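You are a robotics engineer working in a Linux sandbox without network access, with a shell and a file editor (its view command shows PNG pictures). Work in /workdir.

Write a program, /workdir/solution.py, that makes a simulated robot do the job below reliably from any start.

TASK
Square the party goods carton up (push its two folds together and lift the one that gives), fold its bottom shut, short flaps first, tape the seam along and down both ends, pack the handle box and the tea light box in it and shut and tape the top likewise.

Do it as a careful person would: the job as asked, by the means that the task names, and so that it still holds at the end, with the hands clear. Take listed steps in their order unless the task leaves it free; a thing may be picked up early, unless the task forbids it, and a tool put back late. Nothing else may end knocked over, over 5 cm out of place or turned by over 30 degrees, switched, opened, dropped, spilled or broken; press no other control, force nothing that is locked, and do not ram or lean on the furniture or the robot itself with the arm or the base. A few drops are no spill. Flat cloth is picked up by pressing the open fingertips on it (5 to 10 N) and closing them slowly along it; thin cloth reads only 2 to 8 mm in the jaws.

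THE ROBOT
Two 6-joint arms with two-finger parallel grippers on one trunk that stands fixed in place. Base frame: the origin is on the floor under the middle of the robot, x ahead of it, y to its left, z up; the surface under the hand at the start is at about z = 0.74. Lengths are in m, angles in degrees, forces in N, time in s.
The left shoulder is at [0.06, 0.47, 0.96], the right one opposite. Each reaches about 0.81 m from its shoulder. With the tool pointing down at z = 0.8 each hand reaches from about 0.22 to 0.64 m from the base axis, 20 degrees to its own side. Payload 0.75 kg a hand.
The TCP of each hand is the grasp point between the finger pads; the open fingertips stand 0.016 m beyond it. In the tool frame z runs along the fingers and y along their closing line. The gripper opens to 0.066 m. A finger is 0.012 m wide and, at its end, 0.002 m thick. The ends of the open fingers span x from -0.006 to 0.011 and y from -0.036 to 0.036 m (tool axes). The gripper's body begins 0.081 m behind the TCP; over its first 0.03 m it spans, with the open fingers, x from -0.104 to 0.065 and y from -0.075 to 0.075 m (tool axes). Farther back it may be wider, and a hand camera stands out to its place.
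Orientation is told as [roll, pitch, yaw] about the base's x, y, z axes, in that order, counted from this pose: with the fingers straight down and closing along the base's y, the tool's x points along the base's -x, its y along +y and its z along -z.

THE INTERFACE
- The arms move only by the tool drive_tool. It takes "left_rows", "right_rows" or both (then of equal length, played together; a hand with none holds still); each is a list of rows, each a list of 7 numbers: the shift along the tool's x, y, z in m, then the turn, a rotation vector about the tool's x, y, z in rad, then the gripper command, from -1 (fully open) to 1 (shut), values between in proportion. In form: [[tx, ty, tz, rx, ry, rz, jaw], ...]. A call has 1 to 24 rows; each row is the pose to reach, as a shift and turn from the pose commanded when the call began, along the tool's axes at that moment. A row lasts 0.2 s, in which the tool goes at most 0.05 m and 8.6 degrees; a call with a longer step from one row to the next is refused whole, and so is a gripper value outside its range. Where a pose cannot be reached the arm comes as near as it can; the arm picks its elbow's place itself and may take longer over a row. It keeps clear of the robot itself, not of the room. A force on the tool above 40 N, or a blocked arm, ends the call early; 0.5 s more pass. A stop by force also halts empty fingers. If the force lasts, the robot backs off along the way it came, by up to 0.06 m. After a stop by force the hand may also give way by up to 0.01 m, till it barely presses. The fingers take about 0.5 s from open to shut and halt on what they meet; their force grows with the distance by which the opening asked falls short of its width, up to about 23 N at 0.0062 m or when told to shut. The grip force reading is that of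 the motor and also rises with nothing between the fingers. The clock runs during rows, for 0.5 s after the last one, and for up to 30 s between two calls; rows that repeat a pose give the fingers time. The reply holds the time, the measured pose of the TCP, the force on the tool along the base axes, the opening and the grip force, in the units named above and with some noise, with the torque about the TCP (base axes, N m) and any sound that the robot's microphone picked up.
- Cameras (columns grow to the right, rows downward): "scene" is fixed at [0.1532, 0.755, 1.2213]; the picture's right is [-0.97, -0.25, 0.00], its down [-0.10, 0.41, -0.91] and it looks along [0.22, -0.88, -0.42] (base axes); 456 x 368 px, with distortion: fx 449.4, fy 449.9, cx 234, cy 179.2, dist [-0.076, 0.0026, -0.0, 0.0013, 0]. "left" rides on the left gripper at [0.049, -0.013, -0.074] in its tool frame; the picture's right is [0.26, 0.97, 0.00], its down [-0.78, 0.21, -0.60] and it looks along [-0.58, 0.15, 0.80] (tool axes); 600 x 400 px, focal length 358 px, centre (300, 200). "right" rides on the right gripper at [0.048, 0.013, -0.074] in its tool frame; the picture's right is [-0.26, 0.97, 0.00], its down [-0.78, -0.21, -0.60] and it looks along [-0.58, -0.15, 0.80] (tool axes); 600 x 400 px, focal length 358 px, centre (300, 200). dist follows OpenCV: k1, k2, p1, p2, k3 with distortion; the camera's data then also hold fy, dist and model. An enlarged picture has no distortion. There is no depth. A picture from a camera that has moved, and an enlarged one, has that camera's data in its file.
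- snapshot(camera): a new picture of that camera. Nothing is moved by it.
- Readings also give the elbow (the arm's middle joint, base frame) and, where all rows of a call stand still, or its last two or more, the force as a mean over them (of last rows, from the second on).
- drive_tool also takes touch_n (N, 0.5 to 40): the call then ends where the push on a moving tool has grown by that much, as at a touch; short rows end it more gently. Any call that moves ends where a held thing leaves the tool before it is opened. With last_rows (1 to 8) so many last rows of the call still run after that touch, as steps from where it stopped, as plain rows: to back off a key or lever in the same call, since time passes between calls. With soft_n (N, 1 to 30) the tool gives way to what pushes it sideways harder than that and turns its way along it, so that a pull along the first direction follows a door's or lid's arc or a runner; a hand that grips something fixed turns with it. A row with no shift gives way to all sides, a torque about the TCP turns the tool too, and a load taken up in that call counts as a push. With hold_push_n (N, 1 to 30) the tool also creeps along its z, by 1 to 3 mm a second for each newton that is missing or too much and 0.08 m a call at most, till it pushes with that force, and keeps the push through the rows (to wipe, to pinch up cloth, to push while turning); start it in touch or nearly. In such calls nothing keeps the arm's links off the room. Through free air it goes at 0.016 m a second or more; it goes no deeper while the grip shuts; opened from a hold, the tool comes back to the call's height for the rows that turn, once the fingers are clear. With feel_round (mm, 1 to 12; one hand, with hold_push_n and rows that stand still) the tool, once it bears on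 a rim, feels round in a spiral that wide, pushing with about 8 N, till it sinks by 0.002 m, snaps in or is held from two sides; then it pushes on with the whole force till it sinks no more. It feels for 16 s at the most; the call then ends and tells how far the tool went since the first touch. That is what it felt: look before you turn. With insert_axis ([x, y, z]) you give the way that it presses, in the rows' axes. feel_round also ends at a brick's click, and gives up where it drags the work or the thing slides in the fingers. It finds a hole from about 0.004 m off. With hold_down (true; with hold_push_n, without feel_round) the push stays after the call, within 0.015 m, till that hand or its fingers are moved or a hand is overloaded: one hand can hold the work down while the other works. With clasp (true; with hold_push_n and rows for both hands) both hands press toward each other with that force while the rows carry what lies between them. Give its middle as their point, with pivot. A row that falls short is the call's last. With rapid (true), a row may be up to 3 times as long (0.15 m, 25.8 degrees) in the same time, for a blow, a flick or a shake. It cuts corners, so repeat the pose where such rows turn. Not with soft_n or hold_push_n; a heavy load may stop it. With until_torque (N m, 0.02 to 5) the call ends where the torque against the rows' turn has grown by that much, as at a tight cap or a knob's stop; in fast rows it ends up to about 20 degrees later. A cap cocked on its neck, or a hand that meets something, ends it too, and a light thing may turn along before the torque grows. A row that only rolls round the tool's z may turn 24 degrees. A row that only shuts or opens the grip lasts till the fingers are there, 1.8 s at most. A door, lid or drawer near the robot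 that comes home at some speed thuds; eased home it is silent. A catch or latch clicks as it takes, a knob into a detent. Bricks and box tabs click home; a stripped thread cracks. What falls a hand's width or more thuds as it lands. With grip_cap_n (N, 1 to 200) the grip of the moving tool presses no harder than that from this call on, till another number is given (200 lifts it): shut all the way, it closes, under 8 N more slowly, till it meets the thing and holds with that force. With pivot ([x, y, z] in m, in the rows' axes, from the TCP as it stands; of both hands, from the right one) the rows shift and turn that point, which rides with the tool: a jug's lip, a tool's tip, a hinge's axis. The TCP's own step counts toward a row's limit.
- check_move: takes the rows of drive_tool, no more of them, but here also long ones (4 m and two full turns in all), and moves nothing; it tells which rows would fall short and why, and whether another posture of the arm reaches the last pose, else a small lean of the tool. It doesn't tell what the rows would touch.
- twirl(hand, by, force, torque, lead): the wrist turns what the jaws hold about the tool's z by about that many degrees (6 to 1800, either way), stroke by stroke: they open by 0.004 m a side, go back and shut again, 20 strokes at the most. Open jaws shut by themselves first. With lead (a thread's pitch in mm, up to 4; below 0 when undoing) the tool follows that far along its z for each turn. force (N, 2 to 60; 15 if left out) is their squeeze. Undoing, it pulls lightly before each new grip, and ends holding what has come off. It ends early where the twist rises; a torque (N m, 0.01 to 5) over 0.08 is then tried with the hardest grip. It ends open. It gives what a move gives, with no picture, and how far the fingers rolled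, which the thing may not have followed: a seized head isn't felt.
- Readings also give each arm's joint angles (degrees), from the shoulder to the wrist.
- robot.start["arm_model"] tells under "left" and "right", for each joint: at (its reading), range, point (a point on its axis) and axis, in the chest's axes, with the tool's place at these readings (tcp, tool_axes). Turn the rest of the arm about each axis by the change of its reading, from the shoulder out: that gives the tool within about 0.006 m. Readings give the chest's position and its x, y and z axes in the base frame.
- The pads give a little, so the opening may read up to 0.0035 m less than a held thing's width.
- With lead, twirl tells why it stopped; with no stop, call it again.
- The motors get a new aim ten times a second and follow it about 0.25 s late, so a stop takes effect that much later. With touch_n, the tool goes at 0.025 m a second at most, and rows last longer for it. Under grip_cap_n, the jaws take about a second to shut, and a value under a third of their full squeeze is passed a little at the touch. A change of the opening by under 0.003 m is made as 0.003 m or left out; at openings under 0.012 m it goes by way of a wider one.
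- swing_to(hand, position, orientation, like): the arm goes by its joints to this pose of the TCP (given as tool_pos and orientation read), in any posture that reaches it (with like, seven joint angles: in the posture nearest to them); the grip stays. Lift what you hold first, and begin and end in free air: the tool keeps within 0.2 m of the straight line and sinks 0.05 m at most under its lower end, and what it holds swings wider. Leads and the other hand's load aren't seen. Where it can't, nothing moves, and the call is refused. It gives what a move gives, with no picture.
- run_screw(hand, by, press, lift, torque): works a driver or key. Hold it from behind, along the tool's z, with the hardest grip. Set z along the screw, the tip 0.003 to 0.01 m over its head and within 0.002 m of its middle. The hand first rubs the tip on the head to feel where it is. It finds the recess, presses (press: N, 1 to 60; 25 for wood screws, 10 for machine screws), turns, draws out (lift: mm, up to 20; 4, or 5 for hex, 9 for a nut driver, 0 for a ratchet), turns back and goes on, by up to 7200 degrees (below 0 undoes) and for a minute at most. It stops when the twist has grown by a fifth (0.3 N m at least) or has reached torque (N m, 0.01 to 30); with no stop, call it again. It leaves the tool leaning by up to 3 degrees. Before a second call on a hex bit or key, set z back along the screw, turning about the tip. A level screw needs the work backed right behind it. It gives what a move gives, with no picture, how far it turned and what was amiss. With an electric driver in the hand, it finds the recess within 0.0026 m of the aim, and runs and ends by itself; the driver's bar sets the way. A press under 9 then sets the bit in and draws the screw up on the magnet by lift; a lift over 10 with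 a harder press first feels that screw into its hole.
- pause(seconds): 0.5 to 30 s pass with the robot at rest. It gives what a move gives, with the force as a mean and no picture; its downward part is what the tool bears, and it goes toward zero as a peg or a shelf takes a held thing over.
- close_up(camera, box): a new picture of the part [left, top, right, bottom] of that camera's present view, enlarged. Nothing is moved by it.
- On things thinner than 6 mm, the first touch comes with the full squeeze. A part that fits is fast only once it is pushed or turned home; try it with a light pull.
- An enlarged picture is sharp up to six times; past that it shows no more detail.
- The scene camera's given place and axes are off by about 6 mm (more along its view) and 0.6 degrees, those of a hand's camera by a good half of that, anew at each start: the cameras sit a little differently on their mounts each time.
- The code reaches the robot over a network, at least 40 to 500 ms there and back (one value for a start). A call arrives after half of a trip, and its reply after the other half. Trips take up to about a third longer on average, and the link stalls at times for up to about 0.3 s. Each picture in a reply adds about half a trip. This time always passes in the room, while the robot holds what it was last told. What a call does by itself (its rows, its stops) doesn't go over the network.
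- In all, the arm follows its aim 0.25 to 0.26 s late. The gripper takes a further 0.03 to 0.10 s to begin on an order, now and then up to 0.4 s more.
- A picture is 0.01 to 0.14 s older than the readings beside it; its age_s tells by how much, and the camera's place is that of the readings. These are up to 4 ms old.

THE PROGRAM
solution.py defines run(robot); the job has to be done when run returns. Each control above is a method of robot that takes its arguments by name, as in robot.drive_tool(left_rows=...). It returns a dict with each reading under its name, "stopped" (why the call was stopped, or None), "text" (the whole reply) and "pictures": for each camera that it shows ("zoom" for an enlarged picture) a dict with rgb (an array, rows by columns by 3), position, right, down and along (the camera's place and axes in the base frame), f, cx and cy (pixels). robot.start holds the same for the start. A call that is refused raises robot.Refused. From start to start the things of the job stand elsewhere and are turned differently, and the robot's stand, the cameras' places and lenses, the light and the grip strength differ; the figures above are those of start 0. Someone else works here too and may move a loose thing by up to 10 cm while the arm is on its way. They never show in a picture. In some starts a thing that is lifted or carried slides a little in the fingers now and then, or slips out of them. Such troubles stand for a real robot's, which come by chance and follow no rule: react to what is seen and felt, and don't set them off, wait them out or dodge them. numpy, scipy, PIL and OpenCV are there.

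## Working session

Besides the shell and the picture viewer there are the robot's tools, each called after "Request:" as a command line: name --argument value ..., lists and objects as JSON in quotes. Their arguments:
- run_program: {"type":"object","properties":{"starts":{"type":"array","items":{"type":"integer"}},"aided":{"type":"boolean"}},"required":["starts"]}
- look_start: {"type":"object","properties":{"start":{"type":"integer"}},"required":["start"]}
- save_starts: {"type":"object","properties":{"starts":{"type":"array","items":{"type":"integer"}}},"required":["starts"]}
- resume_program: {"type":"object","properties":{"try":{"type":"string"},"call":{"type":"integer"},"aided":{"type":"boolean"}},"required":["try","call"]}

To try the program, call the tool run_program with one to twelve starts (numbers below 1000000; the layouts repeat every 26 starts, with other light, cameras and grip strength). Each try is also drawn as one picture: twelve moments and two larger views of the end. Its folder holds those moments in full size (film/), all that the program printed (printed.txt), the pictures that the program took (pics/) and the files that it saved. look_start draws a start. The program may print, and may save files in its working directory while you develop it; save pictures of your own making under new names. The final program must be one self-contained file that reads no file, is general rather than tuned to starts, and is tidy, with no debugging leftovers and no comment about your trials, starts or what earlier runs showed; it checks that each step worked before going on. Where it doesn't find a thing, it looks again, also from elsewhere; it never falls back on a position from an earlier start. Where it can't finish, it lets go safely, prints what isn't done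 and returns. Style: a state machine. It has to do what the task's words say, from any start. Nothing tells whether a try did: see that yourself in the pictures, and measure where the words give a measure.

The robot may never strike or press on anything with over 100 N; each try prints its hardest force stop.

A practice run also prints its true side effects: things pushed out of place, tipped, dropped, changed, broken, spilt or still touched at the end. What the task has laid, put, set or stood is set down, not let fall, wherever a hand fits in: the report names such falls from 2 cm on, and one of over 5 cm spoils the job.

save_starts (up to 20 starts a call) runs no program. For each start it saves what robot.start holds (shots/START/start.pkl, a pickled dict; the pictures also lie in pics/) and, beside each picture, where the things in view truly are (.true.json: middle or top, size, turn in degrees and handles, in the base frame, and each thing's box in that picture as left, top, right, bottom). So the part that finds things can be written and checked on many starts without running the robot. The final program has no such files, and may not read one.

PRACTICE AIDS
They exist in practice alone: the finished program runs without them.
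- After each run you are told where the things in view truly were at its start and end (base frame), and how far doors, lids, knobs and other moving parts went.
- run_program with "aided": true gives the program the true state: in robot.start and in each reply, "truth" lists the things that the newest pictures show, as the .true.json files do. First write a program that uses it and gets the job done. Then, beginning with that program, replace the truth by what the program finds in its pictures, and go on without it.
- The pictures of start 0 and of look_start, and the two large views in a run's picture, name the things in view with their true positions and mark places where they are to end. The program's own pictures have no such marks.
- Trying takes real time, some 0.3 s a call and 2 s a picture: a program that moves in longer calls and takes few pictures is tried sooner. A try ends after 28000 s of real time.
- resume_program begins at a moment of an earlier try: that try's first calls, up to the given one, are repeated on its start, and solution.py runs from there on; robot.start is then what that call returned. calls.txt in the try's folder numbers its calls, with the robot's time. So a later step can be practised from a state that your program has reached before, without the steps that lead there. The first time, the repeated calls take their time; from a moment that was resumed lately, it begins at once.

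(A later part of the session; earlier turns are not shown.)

```bash
cd /workdir; cat src/b_eyes.py
```

```text
# ---------------------------------------------------------------------------- pictures

# Each colour as (log red/green, log blue/green) from grey, and how far it spreads along and across that.
COLOURS = {"mat": ((-0.25, -0.24), 0.10, 0.08), "card": ((0.22, -0.38), 0.11, 0.08), "tape": ((0.42, -0.88), 0.2, 0.1),
           "orange": ((0.74, -0.85), 0.3, 0.11), "purple": ((0.38, 0.62), 0.25, 0.12), "blue": ((-0.5, 0.38), 0.22, 0.12),
           "grey": ((0.03, -0.01), 0.09, 0.08)}


def colour_shares(rgb):
    """How much each pixel looks like each colour, with grey split into "light" and "dark", as on the robot."""
    level = np.log(cv2.GaussianBlur(rgb.astype(np.float32), (0, 0), 0.7) + 4)
    chroma = level[..., [0, 2]] - level[..., [1]]
    greys = chroma[(np.linalg.norm(chroma, axis=2) < 0.16) & (level[..., 1] > 3.2)]
    chroma = chroma - (np.median(greys, axis=0) if len(greys) > 500 else 0)
    fits = {}
    for name, (centre, along, across) in COLOURS.items():
        a, b = unit(centre)
        offset = (chroma - centre) @ np.array([[a / along, -b / across], [b / along, a / across]])
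        fits[name] = (1 + (offset ** 2).sum(axis=2) / 4) ** -4
    total = sum(fits.values()) / np.clip((level.max(axis=2) - 2.6) / 0.5, 1e-6, 1)
    shares = {name: (fit / total).astype(np.float32) for name, fit in fits.items()}
    grey, light = shares.pop("grey"), np.clip((level[..., 1] - 4.65) / 0.3, 0, 1)
    return dict(shares, light=grey * light, dark=grey * (1 - light))


class View:
    """A picture with its camera. A hand's camera is truly turned by some degrees about that hand."""

    def __init__(self, picture, hand_position=None):
        self.position = vec(*picture["position"])
        self.axes = np.array([picture[axis] for axis in ("right", "down", "along")], float).T
        self.focal = vec(picture["f"], picture.get("fy", picture["f"]))
        self.centre = vec(picture["cx"], picture["cy"]) - 0.5
        self.rgb = np.ascontiguousarray(picture["rgb"])
        if picture.get("dist") is not None:
            matrix = np.block([[np.diag(self.focal), self.centre[:, None]], [UP]])
            self.rgb = cv2.undistort(self.rgb, matrix, vec(*picture["dist"]))
        self.on_hand = hand_position is not None
        self.pivot = hand_position if self.on_hand else self.position
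        turn, shift = (math.radians(3), 0.005) if self.on_hand else (math.radians(0.45), 0.005)
        self.slack = vec(turn, turn, turn, shift, shift, shift, 0.6)
        self.shares = colour_shares(self.rgb)
        self.clear = np.ones(self.rgb.shape[:2], np.float32)

    def camera(self, correction=None):
        """The camera's place and axes; a correction holds a turn, a shift and the swelling of outlines."""
        if correction is None:
            return self.position, self.axes
        turn = turned(correction[:3])
        return self.pivot + turn @ (self.position - self.pivot) + correction[3:6], turn @ self.axes

    def pinned(self, correction, shift):
        """This view with its camera corrected, and then free only to shift by about so much."""
        view = copy.copy(self)
        view.position, view.axes = self.camera(correction)
        view.on_hand, view.slack = False, vec(1e-4, 1e-4, 1e-4, shift, shift, shift, 0.5)
        return view

    def project(self, points, correction=None):
        position, axes = self.camera(correction)
        local = (points - position) @ axes
        return np.where(local[..., 2:] > 0.02, local[..., :2] / np.maximum(local[..., 2:], 0.02), 9) * self.focal + self.centre

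    def rays(self, pixels, correction=None):
        position, axes = self.camera(correction)
        flat = (pixels - self.centre) / self.focal
        return position, np.concatenate([flat, np.ones_like(flat[..., :1])], axis=-1) @ axes.T

    def covers(self, faces, pixels, correction):
        """Which of the pixels show one of the faces."""
        position, rays = self.rays(pixels, correction)
        normals = np.cross(faces[:, 1], faces[:, 2])
        duals = np.linalg.inv(np.stack([faces[:, 1], faces[:, 2], normals], axis=-1))
        start, step = np.einsum("fij,fj->fi", duals, position - faces[:, 0]), np.einsum("fij,nj->nfi", duals, rays)
        depth = -start[:, 2] / np.where(np.abs(step[..., 2]) > 1e-9, step[..., 2], 1e-9)
        inside = np.abs(start[:, :2] + depth[..., None] * step[..., :2] - 0.5).max(axis=2) <= 0.5
        return (inside & (depth > 0)).any(axis=1)

    def evidence(self, colours):
        """How much each pixel speaks for a thing, by the weights in colours; other colours speak against it."""
        others = sum(share for name, share in self.shares.items() if name not in colours)
        return (sum(weight * self.shares[name] for name, weight in colours.items())
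                - cv2.morphologyEx(others, cv2.MORPH_OPEN, np.ones((5, 5))))


def sample(image, pixels):
    """The image's values at the pixels, with 0 outside it."""
    return ndimage.map_coordinates(image, [pixels[..., 1], pixels[..., 0]], order=1, cval=0.0)


# ---------------------------------------------------------------------------- models of the things

# A model gives, for its own measures, a thing's faces in its own frame: each as a corner and two edges.
Model = namedtuple("Model", "faces colours")


def cuboid(low, high):
    low, edges = vec(*low), np.diag(vec(*high) - vec(*low))
    return [(low + far * edges[i], edges[i - 1], edges[i - 2]) for i in range(3) for far in (0, 1)]


def drum(x, y, radius, low, high):
    rim = [vec(x, y, high) + radius * heading(angle) for angle in range(0, 361, 30)]
    return ([(a, b - a, (low - high) * UP) for a, b in zip(rim, rim[1:])]
            + [(rim[i], rim[i + 1] - rim[i], rim[i + 7] - rim[i]) for i in range(6)])


def box_model(name):
    length, width, height = BOX_SIZES[name]
    faces = cuboid((-length / 2, -width / 2, TABLE), (length / 2, width / 2, TABLE + height))
    return Model(lambda: faces, {BOX_COLOURS[name]: 1, "dark": 0.3, "light": 0, "tape": 0})


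def gun_faces():
    return drum(0, 0, 0.0535, TABLE + 0.005, TABLE + 0.053) + cuboid((-0.188, -0.0365, TABLE + 0.013),
                                                                     (-0.062, -0.0165, TABLE + 0.045))


def finger_faces(length):
    """The ends of the open fingers, in the tool's frame."""
    return [(vec(-0.0016, side * 0.033, 0.016), vec(0.0102, 0, 0), length * vec(x, side * y, -1))
            for side in (-1, 1) for x, y in ((0.208, 0.423), (0.3, 0), (-0.171, 0))]


def tape_faces():
    """The gun's tape, from the roll to round the roller."""
    low = GUN_ROLLER[2] - TAPE_WIDTH / 2
    route = [vec(0.047, 0.025, low)] + [vec(*GUN_ROLLER[:2], low) + ROLLER_RADIUS * heading(angle)
                                        for angle in range(-150, 31, 45)]
    return [(a, b - a, TAPE_WIDTH * UP) for a, b in zip(route, route[1:])]


def moved(faces, origin, axes):
    faces = np.array(faces) @ axes.T
    faces[:, 0] += origin
    return faces


def tube_faces(opening):
    """The carton on its front wall, opened by an angle; flat, it is the blank."""
    corner, length = vec(0.1225, -FLAP - WALL / 2, TABLE + 0.002), vec(0, 2 * FLAP + WALL, 0)
    long, short = vec(-0.245, 0, 0), vec(-0.173 * cosd(opening), 0, 0.173 * sind(opening) + 0.003)
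    return [(corner, long, length), (corner, short, length), (corner + short, long, length),
            (corner + long, short, length)]


def standing_faces(end, skew, left, right, near, far):
    """The standing carton, out of square by skew, with its upper flaps folded in by these angles."""
    along, across = vec(HALF_LENGTH - 0.001, 0, 0), (HALF_WIDTH - 0.001) * heading(90 + skew)
    corners = [a * along + b * across for a, b in ((1, -1), (1, 1), (-1, 1), (-1, -1), (1, -1))]
    faces = [(corners[0] + TABLE * UP, -2 * along, 2 * across)] if end == "top" else []
    for a, b, angle, lift in zip(corners, corners[1:], (left, near, right, far), (0, BOARD) * 2):
        hinge, inward = a + (RIM[end] + lift) * UP, np.cross(UP, unit(b - a))
        faces += [(hinge, b - a, (TABLE - hinge[2]) * UP),
                  (hinge, b - a, FLAP * (cosd(angle) * UP + sind(angle) * inward))]
    return faces


GUN_MODEL = Model(gun_faces, dict(blue=1, tape=1, orange=1, card=0, dark=0))
CARD = dict(card=1, tape=1, orange=0, dark=0)


def placed(model, values):
    """The model's faces in the base frame; values holds x, y, yaw and the model's own measures."""
    return moved(model.faces(*values[3:]), vec(*values[:2], 0), rot_z(values[2]))


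def spots(faces, index, shares):
    return faces[index, 0] + np.einsum("ni,nij->nj", shares, faces[index, 1:])


# ---------------------------------------------------------------------------- fitting models to pictures

Fit = namedtuple("Fit", "values spread support edges corrections")


def search(model, views, xs, ys, yaws, measures=((),)):
    """Of all these places and measures, those at which most of the model falls on its colours.

    A hand's camera is allowed to see the model somewhat off, as far as it may be turned.
    """
    step, middle = xs[1] - xs[0], vec(xs.mean(), ys.mean(), TABLE)
    maps, allowances = [], []
    for view in views:
        distance = np.linalg.norm(middle - view.position)
        maps.append(cv2.GaussianBlur(view.evidence(model.colours), (0, 0),
                                     0.3 * step * view.focal[0] / distance))
        offsets = np.mgrid[-6:7, -6:7] * step / (view.slack[0] * distance + view.slack[3])
        allowances.append(-0.03 * (offsets ** 2).sum(axis=0))
    shifts = np.stack(np.meshgrid(xs, ys, [0], indexing="ij"), axis=-1)
    random, best = np.random.default_rng(0), (-np.inf, None)
    for own in measures:
        faces = np.array(model.faces(*own))
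        ends = np.cumsum(np.linalg.norm(np.cross(faces[:, 1], faces[:, 2]), axis=1))
        points = spots(faces, np.searchsorted(ends, np.linspace(0, ends[-1], 200)), random.beta(0.7, 0.7, (200, 2)))
        for yaw in yaws:
            cloud = shifts + points @ rot_z(yaw).T
            scores = sum(ndimage.grey_dilation(sample(image, view.project(cloud)).mean(axis=2), structure=allowance)
                         for view, image, allowance in zip(views, maps, allowances))
            if scores.max() > best[0]:
                best = scores.max(), vec(*shifts.reshape(-1, 3)[scores.argmax(), :2], yaw, *own)
    return best[1]


def aim(view, faces, evidence):
    """The correction that turns a hand's camera so that the faces fall on their colours."""
    if not view.on_hand:
        return np.zeros(7)
    cell, span = 4, 11
    coarse = cv2.resize(evidence, None, fx=1 / cell, fy=1 / cell, interpolation=cv2.INTER_AREA)
    rows, columns = np.mgrid[-span:coarse.shape[0] + span, -span:coarse.shape[1] + span]
    pixels = np.stack([columns, rows], axis=-1).reshape(-1, 2) * cell + (cell - 1) / 2
    mask = view.covers(faces, pixels, None).reshape(rows.shape).astype(np.float32)
    scores = cv2.matchTemplate(mask, coarse, cv2.TM_CCORR) / (mask.sum() + 20)
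    offsets = np.mgrid[span:-span - 1:-1, span:-span - 1:-1] * cell
    down, right = offsets.reshape(2, -1)[:, (scores - 0.15 * (offsets ** 2).sum(axis=0) / (span * cell) ** 2).argmax()]
    return np.concatenate([view.axes @ vec(down, -right, 0) / view.focal[0], np.zeros(4)])


def edge_spots(faces, spacing):
    """Points along all the faces' edges: the face, the shares of its two edges, and which edge it follows."""
    found = [(index, np.roll((share, far), edge), edge) for index, face in enumerate(faces) for edge in (0, 1)
             for count in [math.ceil(np.linalg.norm(face[1 + edge]) / spacing)]
             for share in (np.arange(count) + 0.5) / count for far in (0, 1)]
    return [np.array(column) for column in zip(*found)]


def find_outline(view, evidence, faces, edges, correction, reach):
    """Follows the model's outline and looks across it, reach pixels each way, for where the colours end.

    Returns the points on the outline, their outward normals, how far out the colours end, and whether
    that was seen sharply. Where the thing is hidden, only a bound is known, and the offset is what breaks it.
    """
    index, shares, edge = edges
    points = spots(faces, index, shares)
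    pixels = view.project(points, correction)
    tangents = view.project(points + 0.01 * faces[index, 1 + edge], correction) - pixels
    normals = tangents[:, ::-1] * (1, -1) / (np.linalg.norm(tangents, axis=1, keepdims=True) + 1e-9)
    side = (view.covers(faces, pixels - 1.5 * normals, correction).astype(int)
            - view.covers(faces, pixels + 1.5 * normals, correction))
    keep = np.flatnonzero((side != 0) & np.all((pixels > 2) & (pixels < vec(*evidence.shape[::-1]) - 3), axis=1))
    normals = normals[keep] * side[keep, None]
    steps = np.linspace(-reach, reach, 41)
    profiles = sample(evidence, pixels[keep, None] + (steps[:, None] + correction[6]) * normals[:, None])
    sums = (np.cumsum(profiles, axis=1) - profiles / 2) * (steps[1] - steps[0])
    near_best = sums >= sums.max(axis=1, keepdims=True) - 0.35
    inner, outer = steps[near_best.argmax(axis=1)], steps[40 - near_best[:, ::-1].argmax(axis=1)]
    sharp = (outer - inner < 3.5) & (inner > -reach) & (outer < reach)
    return keep, normals, np.where(sharp, (inner + outer) / 2, np.clip(0, inner, outer)), sharp


def fit(model, views, start, slack, reaches=(24, 24, 16, 12, 8, 8, 6, 6, 6)):
    """Moves the model, and the cameras within their slack, till its outline lies on that in the views."""
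    maps = [view.evidence(model.colours) for view in views]
    faces = placed(model, start)
    edges = edge_spots(faces, np.ptp(faces[:, 0], axis=0).max() / 35)
    count = len(start)
    slacks = np.concatenate([slack] + [view.slack for view in views])
    expected = np.concatenate([start, np.zeros(7 * len(views))])
    state = np.concatenate([start] + [aim(view, faces, image) for view, image in zip(views, maps)])
    for reach in reaches:
        faces = placed(model, state[:count])
        nudged = [placed(model, state[:count] + 0.01 * nudge) for nudge in np.diag(slack)]
        normal, pull, agreeing, telling = np.eye(len(state)), (expected - state) / slacks, [], []
        for number, (view, image) in enumerate(zip(views, maps)):
            own = slice(count + 7 * number, count + 7 * number + 7)
            scale = max(1, 0.3 / np.linalg.norm(faces[:, 0].mean(axis=0) - view.position))
            keep, normals, offsets, sharp = find_outline(view, image, faces, edges, state[own], reach * scale)
            normals, offsets = normals / scale, offsets / scale
            index, shares = edges[0][keep], edges[1][keep]
            points = spots(faces, index, shares)
            tried = ([view.project(spots(other, index, shares), state[own]) for other in nudged]
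                     + [view.project(points, state[own] + 0.01 * nudge) for nudge in np.diag(view.slack)])
            slopes = ((np.array(tried) - view.project(points, state[own])) * normals).sum(axis=2).T / 0.01
            slopes[:, -1] = view.slack[-1]
            rows = np.zeros((len(keep), len(state)))
            rows[:, :count], rows[:, own] = slopes[:, :count], slopes[:, count:]
            used = sharp | (offsets != 0)
            weights = used * np.clip(1 - (offsets / (0.8 * reach)) ** 2, 0, 1) ** 2 * 12 / reach / (10 + used.sum() / 15)
            normal += rows.T @ (weights[:, None] * rows)
            pull += rows.T @ (weights * offsets)
            agreeing.append(np.sum(sharp & (np.abs(offsets) < 2.5)))
            telling.append(np.sum(sharp | (np.abs(offsets) >= 2.5)))
        state = state + slacks * np.linalg.solve(normal, pull)
    spread = slack * np.sqrt(np.diag(np.linalg.inv(normal))[:count])
    return Fit(state[:count], spread, sum(agreeing) / (sum(telling) + 5), agreeing, state[count:].reshape(-1, 7))


def around(value, span, step):
    return value + step * np.arange(-round(span / step), round(span / step) + 1)


ALONGS, ACROSSES = around(0, 0.12, 0.001), around(0, 0.075, 0.0005)


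def from_above(view, image, carton, z):
    """The part of the image that shows the carton's top, in rows along the seam and columns across it."""
    grid = np.stack(np.meshgrid(ALONGS, ACROSSES, [z], indexing="ij"), axis=-1)[:, :, 0]
    return sample(image, view.project(carton.point() + grid @ rot_z(carton.yaw).T))


def darkness(view, carton, z, size):
    """How much darker the carton's top is in marks of up to this size than around them."""
    level = np.log(from_above(view, view.rgb[..., 0].astype(np.float32), carton, z) + 4)
    return (ndimage.grey_closing(level, size) - level) * from_above(view, view.clear, carton, z)


def on_seam(view, carton, z):
    """The view with its camera moved so that the seam, bare or taped, lies where it should."""
    tape = from_above(view, view.shares["tape"], carton, z)
    band = 3 * ndimage.uniform_filter1d(tape, 96, axis=1) - 2 * ndimage.uniform_filter1d(tape, 144, axis=1)
    marks = np.minimum(darkness(view, carton, z, (1, 15)), 0.5) + 0.2 * band

    def strength(line):
        columns = (line[0] + sind(line[1]) * ALONGS - ACROSSES[0]) / 0.0005
        return sample(marks, np.stack([columns, np.arange(len(ALONGS))], axis=-1)).mean()

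    shift, turn = max(itertools.product(around(0, 0.02, 0.0005), around(0, 6, 0.3)), key=strength)
    print("      seam %.0f %.1f %.2f" % (shift * 1e3, turn, strength((shift, turn))))
    if strength((shift, turn)) < 0.07:
        raise Unseen("the seam is not seen")
    seen, view = Place(*carton.point(0, shift)[:2], carton.yaw + turn), copy.copy(view)
    view.position, view.axes = carton.point(*seen.local(view.position)), rot_z(-turn) @ view.axes
    return view


Standing = namedtuple("Standing", "place skew short_flaps long_flaps")

# How far the short and the long flaps are folded in at the stages of shutting one end.
UPRIGHT, BROKEN, CREASED, SPRUNG, CLOSED = (0, 0), (40, 0), (95, 0), (90, 50), (90, 90)


class Eyes:
    """Finds the things in fresh pictures."""

    def __init__(self, arms):
        self.arms = arms
        self.mounts = {hand: [] for hand in HANDS}

    def look(self, cameras=HANDS + ("scene",)):
        views = []
        for camera in cameras:
            picture = self.arms.call("snapshot", camera=camera)["pictures"][camera]
            views.append(self.hand_view(camera, picture) if camera in HANDS else View(picture))
        return views

    def hand_view(self, hand, picture):
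        """The open fingers in the first pictures show how far the camera sits off its given place."""
        pose, mounts = self.arms.pose(hand), self.mounts[hand]
        view = View(picture, pose.p)
        if len(mounts) < 5 and self.arms.width(hand) > 0.065:
            fingers = Model(lambda: moved(finger_faces(0.03), pose.p, pose.R), dict(dark=1))
            found = fit(fingers, [view.pinned(None, 0.004)], np.zeros(3), vec(1e-6, 1e-6, 1e-4))
            if found.support > 0.5:
                mounts.append(found.corrections[0, 3:6] @ pose.R)
        if mounts:
            view.position = view.position + pose.R @ np.median(mounts, axis=0)
        for corner, one, other in moved(finger_faces(0.05), pose.p, pose.R):
            outline = view.project(corner + np.array([0 * one, one, one + other, other])).astype(np.int32)
            cv2.fillConvexPoly(view.clear, outline, 0)
        view.clear = cv2.erode(view.clear, np.ones((17, 17)))
        return view

    @staticmethod
    def locate(name, model, views, starts, slack=(0.03, 0.03, 12), least=0.5, **options):
        """The best fit from these starts, if it is a good one."""
        found = max((fit(model, views, start, vec(*slack), **options) for start in starts), key=lambda one: one.support)
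        if found.support < least or sum(found.edges) < 25 or found.spread[:2].max() > 0.015:
            raise Unseen(f"the {name} is not seen")
        return found

    def gun(self):
        views = self.look(("right", "scene"))
        start = search(GUN_MODEL, views, around(0.5, 0.26, 0.015), around(-0.6, 0.26, 0.015), around(12, 60, 10))
        return Place(*self.locate("tape gun", GUN_MODEL, views, [start]).values)

    def gun_below(self, prior):
        views = self.look(("right",))
        start = search(GUN_MODEL, views, around(prior.x, 0.03, 0.006), around(prior.y, 0.03, 0.006), [prior.yaw])
        return Place(*self.locate("tape gun", GUN_MODEL, views, [start]).values)

    def boxes(self, names, cameras=HANDS + ("scene",)):
        views, places = self.look(cameras), {}
        for name in names:
            model = box_model(name)
            start = search(model, views, around(0.46, 0.28, 0.015), around(0.16, 0.32, 0.015), range(-90, 90, 15))
            places[name] = Place(*self.locate(name, model, views, [start]).values)
        return places

    def box_below(self, name, prior):
        model, views = box_model(name), self.look(("left",))
        start = search(model, views, around(prior.x, 0.04, 0.005), around(prior.y, 0.04, 0.005), around(prior.yaw, 12, 6))
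        return Place(*self.locate(name, model, views, [start]).values)

    def packed(self, name, carton):
        """Whether the left hand, from above, sees the box's colour in the carton."""
        (view,), (length, width, height) = self.look(("left",)), BOX_SIZES[name]
        patches = cv2.morphologyEx(np.float32(view.shares[BOX_COLOURS[name]] > 0.6), cv2.MORPH_OPEN, np.ones((5, 5)))
        area = from_above(view, patches, carton, TABLE + 2 * BOARD + height).sum() * 0.001 * 0.0005
        print("      colour area", round(area / (length * width), 2))
        return area > 0.2 * length * width

    def fit_lying(self, views, flat):
        model = Model(tube_faces, CARD)
        start = search(model, views, around(0.42, 0.2, 0.02), around(-0.12, 0.26, 0.02), around(90, 42, 7),
                       [(2,)] if flat else [(2,), (30,), (55,), (76,)])
        return self.locate("carton", model, views, [start], (0.03, 0.03, 12, 0.5 if flat else 15))

    def fit_standing(self, views, prior, end, stages):
        model = Model(lambda *own: standing_faces(end, *own), CARD)
        starts = [search(model, views, around(prior.x, 0.14, 0.014), around(prior.y, 0.14, 0.014),
                         around(prior.yaw, 40, 8), [(0, short, short, long, long)]) for short, long in stages]
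        return self.locate("carton", model, views, starts, (0.03, 0.03, 12, 6, 25, 25, 10, 10))

    def lying(self, flat):
        """The carton on its side: the middle of the wall that it lies on, and how far it is open."""
        values = self.fit_lying(self.look(), flat).values
        return Place(*values[:3]), values[3]

    def standing(self, prior, end, stages, cameras=HANDS + ("scene",)):
        """The standing carton, which is at one of the stages, with how far it is out of square and its flaps' angles."""
        values = self.fit_standing(self.look(cameras), prior, end, stages).values
        return Standing(Place(*values[:3]), values[3], values[4:6], values[6:])

    def stands(self, prior):
        """Whether the opened carton looks more like standing on its end than like lying on its side."""
        views, supports = self.look(), {}
        with contextlib.suppress(Unseen):
            found = self.fit_standing(views, prior, "bottom", [UPRIGHT])
            supports[True] = found.support - 0.005 * np.abs(found.values[4:]).max()
        with contextlib.suppress(Unseen):
            supports[False] = self.fit_lying(views, False).support
        if not supports:
            raise Unseen("the carton is not seen")
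        return max(supports, key=supports.get)

    def shut(self, prior, end, cameras):
        """The shut carton, and the left hand's view of it with the camera set right by the seam."""
        model, views = Model(lambda: standing_faces(end, 0, 90, 90, 90, 90), CARD), self.look(cameras)
        found = self.locate("carton", model, views, [vec(*prior)], (0.012, 0.012, 2), least=0.3)
        carton = Place(*found.values)
        return carton, on_seam(views[0].pinned(found.corrections[0], 1e-4), carton, TOP[end])

    def roller(self, prior, end, guess):
        """The shut carton and the held gun's roller, as the left hand sees them from astride the seam."""
        carton, view = self.shut(prior, end, ("left", "scene"))
        hand = self.arms.pose("right")

        def held(swing, slide, nod):
            axes = hand.R @ rot_y(swing - 90) @ rot_z(nod) @ rot_x(180)
            return hand.p[2] * UP - axes @ (GUN_GRIP - vec(slide, 0, 0)), axes

        model = Model(lambda *own: moved(tape_faces(), *held(*own)), dict(tape=1, orange=1, card=-0.5, dark=0))
        swing = math.degrees(math.atan2(guess[0], guess[2]))
        start = search(model, [view], around(hand.p[0], 0.004, 0.004), around(hand.p[1], 0.004, 0.004), [0],
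                       itertools.product(around(swing, 30, 2), around(0.005, 0.036, 0.009), [0]))
        values = self.locate("roller", model, [view], [vec(*hand.p[:2], *start[2:])], (0.004, 0.004, 1e-4, 10, 0.015, 3),
                             reaches=(16, 12, 12, 8, 8, 6, 6)).values
        origin, axes = held(*values[3:])
        return carton, vec(*values[:2], 0) + origin + axes @ GUN_ROLLER

    def roller_on_top(self, prior, end, guess):
        """How far along and across the seam the roller is, by its black end as seen from the left."""
        carton, view = self.shut(prior, end, ("left",))
        dark = darkness(view, carton, TOP[end], (25, 50)) > 0.8
        window = (np.abs(ALONGS - guess) < 0.04) & (np.abs(ALONGS) < 0.1)
        rows, columns = np.nonzero(dark & window[:, None] & (np.abs(ACROSSES) > 0.003) & (ACROSSES > -0.066))
        if len(rows) < 40:
            raise Unseen("the roller is not seen")
        last = np.argsort(columns)[:20]
        return vec(ALONGS[rows[last]].mean(), ACROSSES[columns[last]].mean() + ROLLER_END)

    def bare_seam(self, prior, end):
        """The shut carton, and how much of its seam has no tape on it."""
        carton, view = self.shut(prior, end, ("left",))
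        seam = np.ix_(np.abs(ALONGS) < 0.112, np.abs(ACROSSES) < 0.018)
        tape, clear = (from_above(view, image, carton, TOP[end])[seam].mean(axis=1)
                       for image in (view.shares["tape"] + view.shares["orange"], view.clear))
        covered = tape > 0.4
        return carton, 0.001 * np.sum(~covered & (clear > 0.9))
```

```bash
cd /workdir; cat src/e_gun.py; cat sub.py; cat /tmp/t2.py; cat vt.py
```

```text
# ---------------------------------------------------------------------------- handling the tape gun

GUN_NOSE = 0.235
ROLLER_IN_HAND = vec(0.10, 0.036, 0.21)
NEAR_LEAN = 57


def holds_gun(arms):
    return 0.018 < arms.width("right") < 0.03


def check_gun(arms):
    if not holds_gun(arms):
        raise Dropped("the tape gun is not in the hand")


class GunWork:
    """The moves that the right hand makes with the tape gun."""

    def __init__(self, arms, eyes):
        self.arms, self.eyes = arms, eyes
        self.lying = None

    @staticmethod
    def on_arc(gun, angle, rise=0.0, jaw=SHUT):
        """The hand at the handle while the gun is tipped up by angle about its nose."""
        along = GUN_NOSE * (1 - cosd(angle)) - GUN_GRIP[2] * sind(angle)
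        z = GUN_NOSE * sind(angle) + GUN_GRIP[2] * cosd(angle)
        return Pose(gun.point(GUN_GRIP[0] + along, GUN_GRIP[1], TABLE + z + rise),
                    leaning(gun.yaw + 180, angle / 3, 180), jaw)

    def grip_handle(self, gun):
        """Grips the lying gun's handle lightly; returns where the gun lies and the correction of the hand's aim."""
        arms = self.arms
        arms.swing(right=self.on_arc(gun, 0, 0.16, OPEN))
        for _ in range(3):
            arms.move(right=self.on_arc(gun, 0, 0.09, OPEN))
            trim = arms.settle(right=self.on_arc(gun, 0, 0.09, OPEN))["right"]
            before, gun = gun, self.eyes.gun_below(gun)
            if before.distance(gun) < 0.015:
                break
        arms.move(right=[shifted(self.on_arc(gun, 0, rise, OPEN), trim) for rise in (0.05, -0.005)], step=0.015)
        arms.grip("right", SHUT, hold=6, grip_cap_n=13)
        self.lying = gun
        check_gun(arms)
        return gun, trim

    def take(self, gun):
        """Lifts the handle, so that the gun swings down in the light grip, then grips it hard."""
        arms = self.arms
        gun, trim = self.grip_handle(gun)
        arms.move(right=[shifted(self.on_arc(gun, angle, 0.006), trim) for angle in range(5, 61, 5)],
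                  step=0.015, hold=0)
        arms.grip("right", SHUT, grip_cap_n=200)
        arms.move(right=shifted(self.on_arc(gun, 60, 0.07), vec(-0.03, 0, 0)), step=0.02, turn=4)
        check_gun(arms)
        return gun

    def put_back(self, gun, roller):
        """Sets the gun's nose on the table and lowers the handle; roller tells how the gun hangs in the hand."""
        arms = self.arms
        steep = float(np.clip(0.75 * (90 - math.degrees(math.atan2(roller[0], roller[2]))), 30, 62))
        slide = np.clip(math.hypot(roller[0], roller[2]) - (GUN_ROLLER - GUN_GRIP)[0], -0.03, 0.03)
        gun = Place(*gun.point(-slide)[:2], gun.yaw)
        arms.move(right=shifted(self.on_arc(gun, steep, 0.07), vec(-0.03, 0, 0)), step=0.025, turn=5)
        check_gun(arms)
        arms.move(right=self.on_arc(gun, steep, 0.0), step=0.015, hold=0)
        arms.move(right=[self.on_arc(gun, angle, 0.002) for angle in np.linspace(steep, 0, 10)[1:-1]]
                  + [self.on_arc(gun, 0, -0.002)], step=0.015, hold=2, grip_cap_n=13)
        self.let_go(gun)

    def let_go(self, gun):
        self.arms.grip("right", OPEN, grip_cap_n=200)
        self.arms.move(right=self.on_arc(gun, 0, 0.14, OPEN), step=0.025)

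    def lay_down(self):
        """Lays the gun, if it is in the hand, where it was just taken."""
        if holds_gun(self.arms):
            self.put_back(self.lying, ROLLER_IN_HAND)

    def slide(self, gun, goal):
        """Slides the lying gun to goal by its handle."""
        gun, trim = self.grip_handle(gun)
        self.arms.grip("right", SHUT, grip_cap_n=200)
        self.arms.move(right=[shifted(self.on_arc(gun.toward(goal, share), 0, 0.002), trim)
                              for share in np.linspace(0, 1, 6)], step=0.012, turn=4)
        self.let_go(goal)

    def carry_out(self):
        self.arms.move(right=CARRY, step=0.025, turn=5)
        self.arms.swing(right=SKEWED, step=0.025, turn=6)
        self.arms.grip("right", SHUT)

    def carry_back(self):
        self.arms.move(right=SKEWED, step=0.025, turn=5)
        self.arms.swing(right=CARRY, step=0.025, turn=6)


CARRY = Pose(vec(0.31, -0.50, 1.14), leaning(180, 10, 180), SHUT)
SKEWED = Pose(vec(0.33, -0.36, 1.21), leaning(167, 20, -90) @ rot_y(-26), SHUT)


class Taping:
    """One run of the held gun up the far wall, along the seam and down the near wall.

    A stage is the roller's aim along the seam, its height over the top, and the lean of the gun toward the near end.
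    The tape is heard to rip off its roll as it sticks, some three times on the way over a wall.
    """

    def __init__(self, arms, eyes, carton, end):
        self.arms, self.eyes, self.carton, self.end = arms, eyes, carton, end
        self.roller, self.trim, self.drift = ROLLER_IN_HAND, np.zeros(3), np.zeros(2)
        self.along = self.depth = 0.0
        self.part, self.rips = "far", Counter()

    def pose(self, along, z, lean):
        """The hand's pose that has the gun hanging in the seam's plane at a stage."""
        skew = math.degrees(math.atan2(self.roller[0], self.roller[2]))
        offset = math.degrees(math.asin(unit(self.roller)[1]))
        for more in range(16):
            axes = leaning(self.carton.yaw, lean + offset + more, -90) @ rot_y(-skew)
            pose = Pose(self.carton.point(*(vec(along, 0, TOP[self.end] + z) + self.trim)) - axes @ self.roller, axes, SHUT)
            if stretch("right", pose) < 0.596:
                break
        return pose

    def read(self):
        """Where the arm's readings put the roller, in the carton's frame."""
        hand = self.arms.pose("right")
        return self.carton.local(hand.p + hand.R @ self.roller - TOP[self.end] * UP)

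    def where(self):
        return self.read()[:2] + self.drift

    def go(self, along, z, lean):
        """Goes to a stage and returns the torque that pries the gun up."""
        self.arms.move(right=self.pose(along, z, lean), step=0.01)
        self.rips[self.part] += "rip" in self.arms.listen()
        check_gun(self.arms)
        return self.arms.torque("right") @ heading(self.carton.yaw + 90)

    def line_up(self, carton):
        """Brings the roller over the far end of the seam and measures where it is in the hand."""
        arms, hover = self.arms, vec(-0.165, 0, 0.025)
        self.carton, self.trim, self.drift = carton, np.zeros(3), np.zeros(2)
        arms.move(right=self.pose(-0.15, 0.06, 25), step=0.025, turn=5)
        for _ in range(4):
            arms.move(right=self.pose(hover[0], hover[2], 15), step=0.015, hold=2)
            check_gun(arms)
            hand, lag = arms.pose("right"), hover + self.trim - self.read()
            self.carton, seen = self.eyes.roller(self.carton, self.end, self.roller)
            before, self.roller, self.trim = self.roller, (seen - hand.p) @ hand.R, lag * (0.5, 1, 0.5)
            if np.linalg.norm(self.roller - before) < 0.012:
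                return
        raise Trouble("the tape gun does not keep its place in the hand")

    def watch(self):
        """Learns from the left hand's picture how far the roller has drifted from the readings."""
        try:
            error = self.eyes.roller_on_top(self.carton, self.end, self.where()[0]) - self.where()
        except Unseen:
            return
        self.drift = np.clip(self.drift + np.clip(error, -0.012, 0.012), -0.045, (0.01, 0.045))

    def press(self, along, z, lean, inward, watched=False):
        """Goes to a stage and corrects the aim till the roller is on the seam and the torque shows a firm press.

        The wrist has play, so the roller only presses once the hand aims well into the carton.
        """
        for _ in range(5):
            torque = self.go(along + self.depth * inward[0], z + self.depth * inward[1], lean)
            if watched:
                self.watch()
            off = self.where()[1]
            self.trim[1] -= np.clip(0.8 * off, -0.012, 0.012)
            self.depth = min(self.depth + np.clip(0.012 * (0.9 - torque), -0.008, 0.008), 0.035)
            if torque > 0.45 and abs(off) < 0.007:
                return

    def wall(self, part, roll):
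        """Rolls over a wall, and again to either side till the tape was heard to stick there."""
        self.part, start, best = part, self.drift[1], (-1, None)
        for shift in (0, 0.013, -0.013, 0.026, -0.026):
            before, self.drift[1] = self.rips[part], start + shift
            roll()
            best = max(best, (self.rips[part] - before, self.drift[1]), key=lambda pair: pair[0])
            if self.rips[part] >= 3 or (self.rips[part] == 2 and shift < 0):
                break
        self.drift[1] = best[1]

    def up_far_wall(self):
        """Down the wall the gun has to hang plumb, or its plate is in the way; pressing there, the arm gives sideways."""
        wall = -HALF_LENGTH - ROLLER_RADIUS
        self.go(wall - 0.03, self.read()[2].clip(-0.02, 0.02), 11)
        self.go(wall - 0.02, -0.054, 3)
        free, self.depth = self.trim[1] - self.where()[1], 0.0
        self.trim[1], touches = free - 0.013, []
        for z, lean in ((-0.054, -5), (-0.038, -3), (-0.022, 0), (-0.009, 3), (0.002, 6)):
            self.press(wall + 0.034, z, lean, (1, 0))
            touches.append(self.read()[0])
        self.trim[1], self.along = free, float(np.median(touches))

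    def over_far_edge(self):
        """Rounds the edge and tapes the first of the seam, as far as the left hand leaves room."""
        edge, self.depth, self.part = self.along + 0.014, 0.004, "top"
        self.go(edge, 0.014, 12)
        self.trim[1] -= self.where()[1]
        self.go(edge + 0.014, 0.004, 16)
        for self.along in edge + vec(0.03, 0.047, 0.064):
            self.press(*self.on_top(), (0, -1))
        self.drift[0] = -0.018

    def on_top(self):
        lean = float(np.interp(self.along, (-0.08, -0.04, 0.1), (17, 19, NEAR_LEAN)))
        return self.along, ROLLER_RADIUS - 0.02 - 0.0008 * (lean - 19), lean

    def roll_to(self, goal, watched=False):
        """Rolls along the top till the roller has come so far."""
        for _ in range(10):
            self.along += 0.018
            self.press(*self.on_top(), (0, -1), watched)
            if self.where()[0] > goal:
                return
        raise Trouble("the roller does not get along the seam")

    def off_near_edge(self):
        """Rolls on till the gun drops off the near edge."""
        for _ in range(10):
            self.along += 0.008
            along, z, lean = self.on_top()
            if self.go(along, z - self.depth, lean) < -0.1:
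                return
        raise Trouble("the roller does not come to the carton's near edge")

    def down_near_wall(self):
        """Feels for the wall right under its edge and rolls down it, gently, so that the carton stays."""
        for z in (-0.014, -0.024, -0.034):
            self.go(self.along, z, NEAR_LEAN)
            self.trim[1] -= self.where()[1] - 0.011
            for along in self.along - np.arange(0.012, 0.075, 0.007):
                torque = self.go(along, z, NEAR_LEAN)
                if self.read()[0] - along > 0.015 or torque > 0:
                    break
            if self.read()[0] - along > 0.015 and torque < 0:
                break
        else:
            raise Trouble("the roller does not meet the near wall")
        for z in np.arange(z - 0.012, z - 0.05, -0.012):
            self.go(self.read()[0] - 0.018, z, NEAR_LEAN)
        self.go(self.along + 0.005, z, NEAR_LEAN)

    def cut(self):
        """Draws the gun away till the tape breaks on its blade."""
        self.go(0.19, 0.07, 46)
        self.arms.move(right=self.pose(0.05, 0.1, 36), step=0.025, turn=5)

    def withdraw(self):
        """Takes the gun off the carton from wherever it is."""
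        hand, (along, _, z) = self.arms.pose("right", SHUT), self.read()
        aside = shifted(hand, (z < 0.01) * math.copysign(0.03, along) * heading(self.carton.yaw))
        path = [pose for pose in (aside, shifted(aside, max(0, 0.06 - z) * UP)) if posture("right", pose) is not None]
        self.arms.move(right=path + [self.pose(np.clip(along, -0.15, 0.05), 0.1, 30)], step=0.015, turn=5)
import os; os.chdir('/workdir')
F=dict(a='src/a_base.py',b='src/b_eyes.py',c='src/c_hands.py',d='src/d_boxes.py',e='src/e_gun.py',f='src/f_job.py',z='src/z_dev.py')
def sub(p,old,new):
    p=F.get(p,p); s=open(p).read(); assert s.count(old)>=1,(p,old); open(p,'w').write(s.replace(old,new))
def between(p,a,b,new):
    p=F.get(p,p); s=open(p).read(); i=s.index(a); j=s.index(b,i) if b else len(s); open(p,'w').write(s[:i]+new+s[j:])
exec(open('/workdir/vt.py').read())
def flap_angle(found, views, end, which):
    """The angle at which a flap's free edge falls on the strongest steps of colour in the views."""
    levels = [np.log(view.rgb.astype(np.float32) + 8) for view in views]
    model = Model(lambda *own: standing_faces(end, *own), CARD)
    def strength(angle):
        values = found.values.copy(); values[4 + which] = angle
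        hinge, length, flap = placed(model, values)[4 * which - 7]
        points = hinge + flap + np.linspace(0.2, 0.8, 12)[:, None] * length
        total = []
        for view, level, correction in zip(views, levels, found.corrections):
            pixels = view.project(points, correction)
            across = 2.5 * unit((pixels[-1] - pixels[0])[::-1] * (1, -1))
            step = [np.median(sample(level[..., c], pixels + across) - sample(level[..., c], pixels - across)) for c in range(3)]
            total.append(min(np.linalg.norm(step), 0.7))
        return total
    S = np.array([strength(a) for a in range(-6, 115, 3)])
    s = S.sum(1); best = s.argmax(); A=np.arange(-6,115,3)
    return A[best], s[best], s[np.abs(A-A[best])>20].max(), S[best]
for d in load('1[01][0-9]_*/look_*_standing.pkl'):
    r=Replay(d)
    end=d['args'][1]
    if (90,90) in d['args'][2] or (90,50) in d['args'][2]: continue
    if 'carton' not in d['truth']: continue
    try: res=r.again()
    except Exception as e: print(d['file'],e); continue
    m,V,s,f=r.last[-1]
    if f.support<0.65: continue
    t=[d['truth'].get('carton %s %s flap'%(k,end),{}).get('now') if 'carton %s %s flap'%(k,end) in d['fresh'] else None for k in ('left','right')]
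    if end=='top': t=t[::-1]
    print(d['file'][:22],end[0],'yaw %.0f'%f.values[2],'true',t,'fit',f.values[4:6].round(),*['| %d %.2f/%.2f %s'%(a,b,c,e.round(1)) for a,b,c,e in (flap_angle(f,V,end,w) for w in (0,1))])
import sys,time; sys.path.insert(0,'/workdir')
from looks import *
exec(open('/workdir/src/a_base.py').read()+open('/workdir/src/b_eyes.py').read())
np.set_printoptions(precision=3,suppress=True,linewidth=200)
def views_of(d,cams=('left','right','scene')):
    return [View(d['pictures'][c], vec(*d['hands'][c][0]) if c!='scene' else None) for c in cams if c in d['pictures']]
PAL=dict(mat=(0,160,0),card=(200,160,110),tape=(255,200,0),orange=(255,80,0),purple=(170,0,255),blue=(0,90,255),light=(255,255,255),dark=(40,40,40))
def classes(v): return sum(s[...,None]*np.array(PAL[k]) for k,s in v.shares.items())
def overlay(v,model,values,corr,crop=True):
    faces=placed(model,values); edges=edge_spots(faces,np.ptp(faces[:, 0], axis=0).max()/60)
    keep,n,off,sharp=find_outline(v,v.evidence(model.colours),faces,edges,corr,6)
    px=v.project(spots(faces,edges[0][keep],edges[1][keep]),corr)
    im=cv2.resize(np.clip((v.rgb/255)**0.7*255,0,255).astype(np.uint8),None,fx=3,fy=3,interpolation=cv2.INTER_CUBIC)
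    for p,o,s in zip(px,off,sharp):
        cv2.circle(im,tuple(int(x) for x in p*3+1.5),2,(0,255,255) if s and abs(o)<2.5 else (255,0,0) if abs(o)>=2.5 else (255,255,255),-1)
    if crop and len(px):
        c=(px.min(0)+px.max(0))/2*3; h=max(np.ptp(px,axis=0).max()*3*0.6,90)
        im=cv2.getRectSubPix(im,(int(2*h),int(1.6*h)),tuple(float(x) for x in c))
    return im
def true_standing(d,near):
    t=d['truth']
    if 'carton' not in d['fresh'] or 'carton back wall' not in d['fresh']: return None
    c=(vec(*t['carton']['centre'])+vec(*t['carton back wall']['centre']))/2
    return vec(c[0],c[1],near+wrap(t['carton']['yaw']-near,180))
class Replay(Eyes):
    def __init__(self,d):
        class A:
            def pose(s,h): return Pose(*d['hands'][h])
            def width(s,h): return d['hands'][h][2]
            def call(s,tool,camera): return dict(pictures=d['pictures'])
        Eyes.__init__(self,A()); self.d=d; self.last=[]
        if 'mounts' in d: self.mounts=copy.deepcopy(d['mounts'])
    def look(self,cameras=('left','right','scene')): self.V=Eyes.look(self,[c for c in cameras if c in self.d['pictures']]); return self.V
    def locate(self,name,model,views,starts,slack=(0.03,0.03,12),least=0,**k):
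        F=[fit(model,views,s,vec(*slack),**k) for s in starts]; i=int(np.argmax([f.support for f in F])); self.all=F
        self.last.append((model,views,starts[i],F[i])); return F[i]
    def again(self):
        d=self.d; return getattr(self,d['kind'])(*[Place(*a[2]) if isinstance(a,tuple) and len(a)==3 and isinstance(a[0],str) and a[0]=='@' else a for a in d['args']],**d['options'])
    def info(self,i=-1):
        m,V,s,f=self.last[i]
        return 'sup %.2f %s spr %s rot %s sw %s ds %s'%(f.support,[int(x) for x in f.edges],(f.spread[:3]*(1e3,1e3,1)).round(1),np.degrees(np.linalg.norm(f.corrections[:,:3],axis=1)).round(1),f.corrections[:,6].round(1),((f.values-s)[:3]*(1e3,1e3,1)).round(0))
    def pics(self,i=-1):
        m,V,s,f=self.last[i]; return [(overlay(v,m,f.values,c),self.d['file']) for v,c in zip(V,f.corrections)]
def err(p,t,period=360): return '%5.1f %5.1f %5.1f'%((p[0]-t[0])*1e3,(p[1]-t[1])*1e3,wrap(p[2]-t[2],period))
def true_gun(d):
    if 'blue tape gun' not in d['truth']: return (0,0,0)
    g=d['truth']['blue tape gun']; return (*Place(*g["handles"][0][:2], g["yaw"]).point(0.13, 0.0265)[:2], g["yaw"])
def true_of(d,n,add=0): t=d['truth'][n]; return (*t['centre'][:2],t['yaw']+add)
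def true_roller(d):
    g = d['truth']["blue tape gun"]; hand = Pose(*d['hands']['right'])
    h = vec(*g["handles"][0]); dd = unit(vec(*g["centre"]) - h)
    y = -unit(hand.R[:, 1] - dd * (hand.R[:, 1] @ dd)); a = math.degrees(math.atan2(0.017, 0.0935))
    return h + 0.235 * (dd * cosd(a) - y * sind(a)) - 0.0335 * (y * cosd(a) + dd * sind(a))
```

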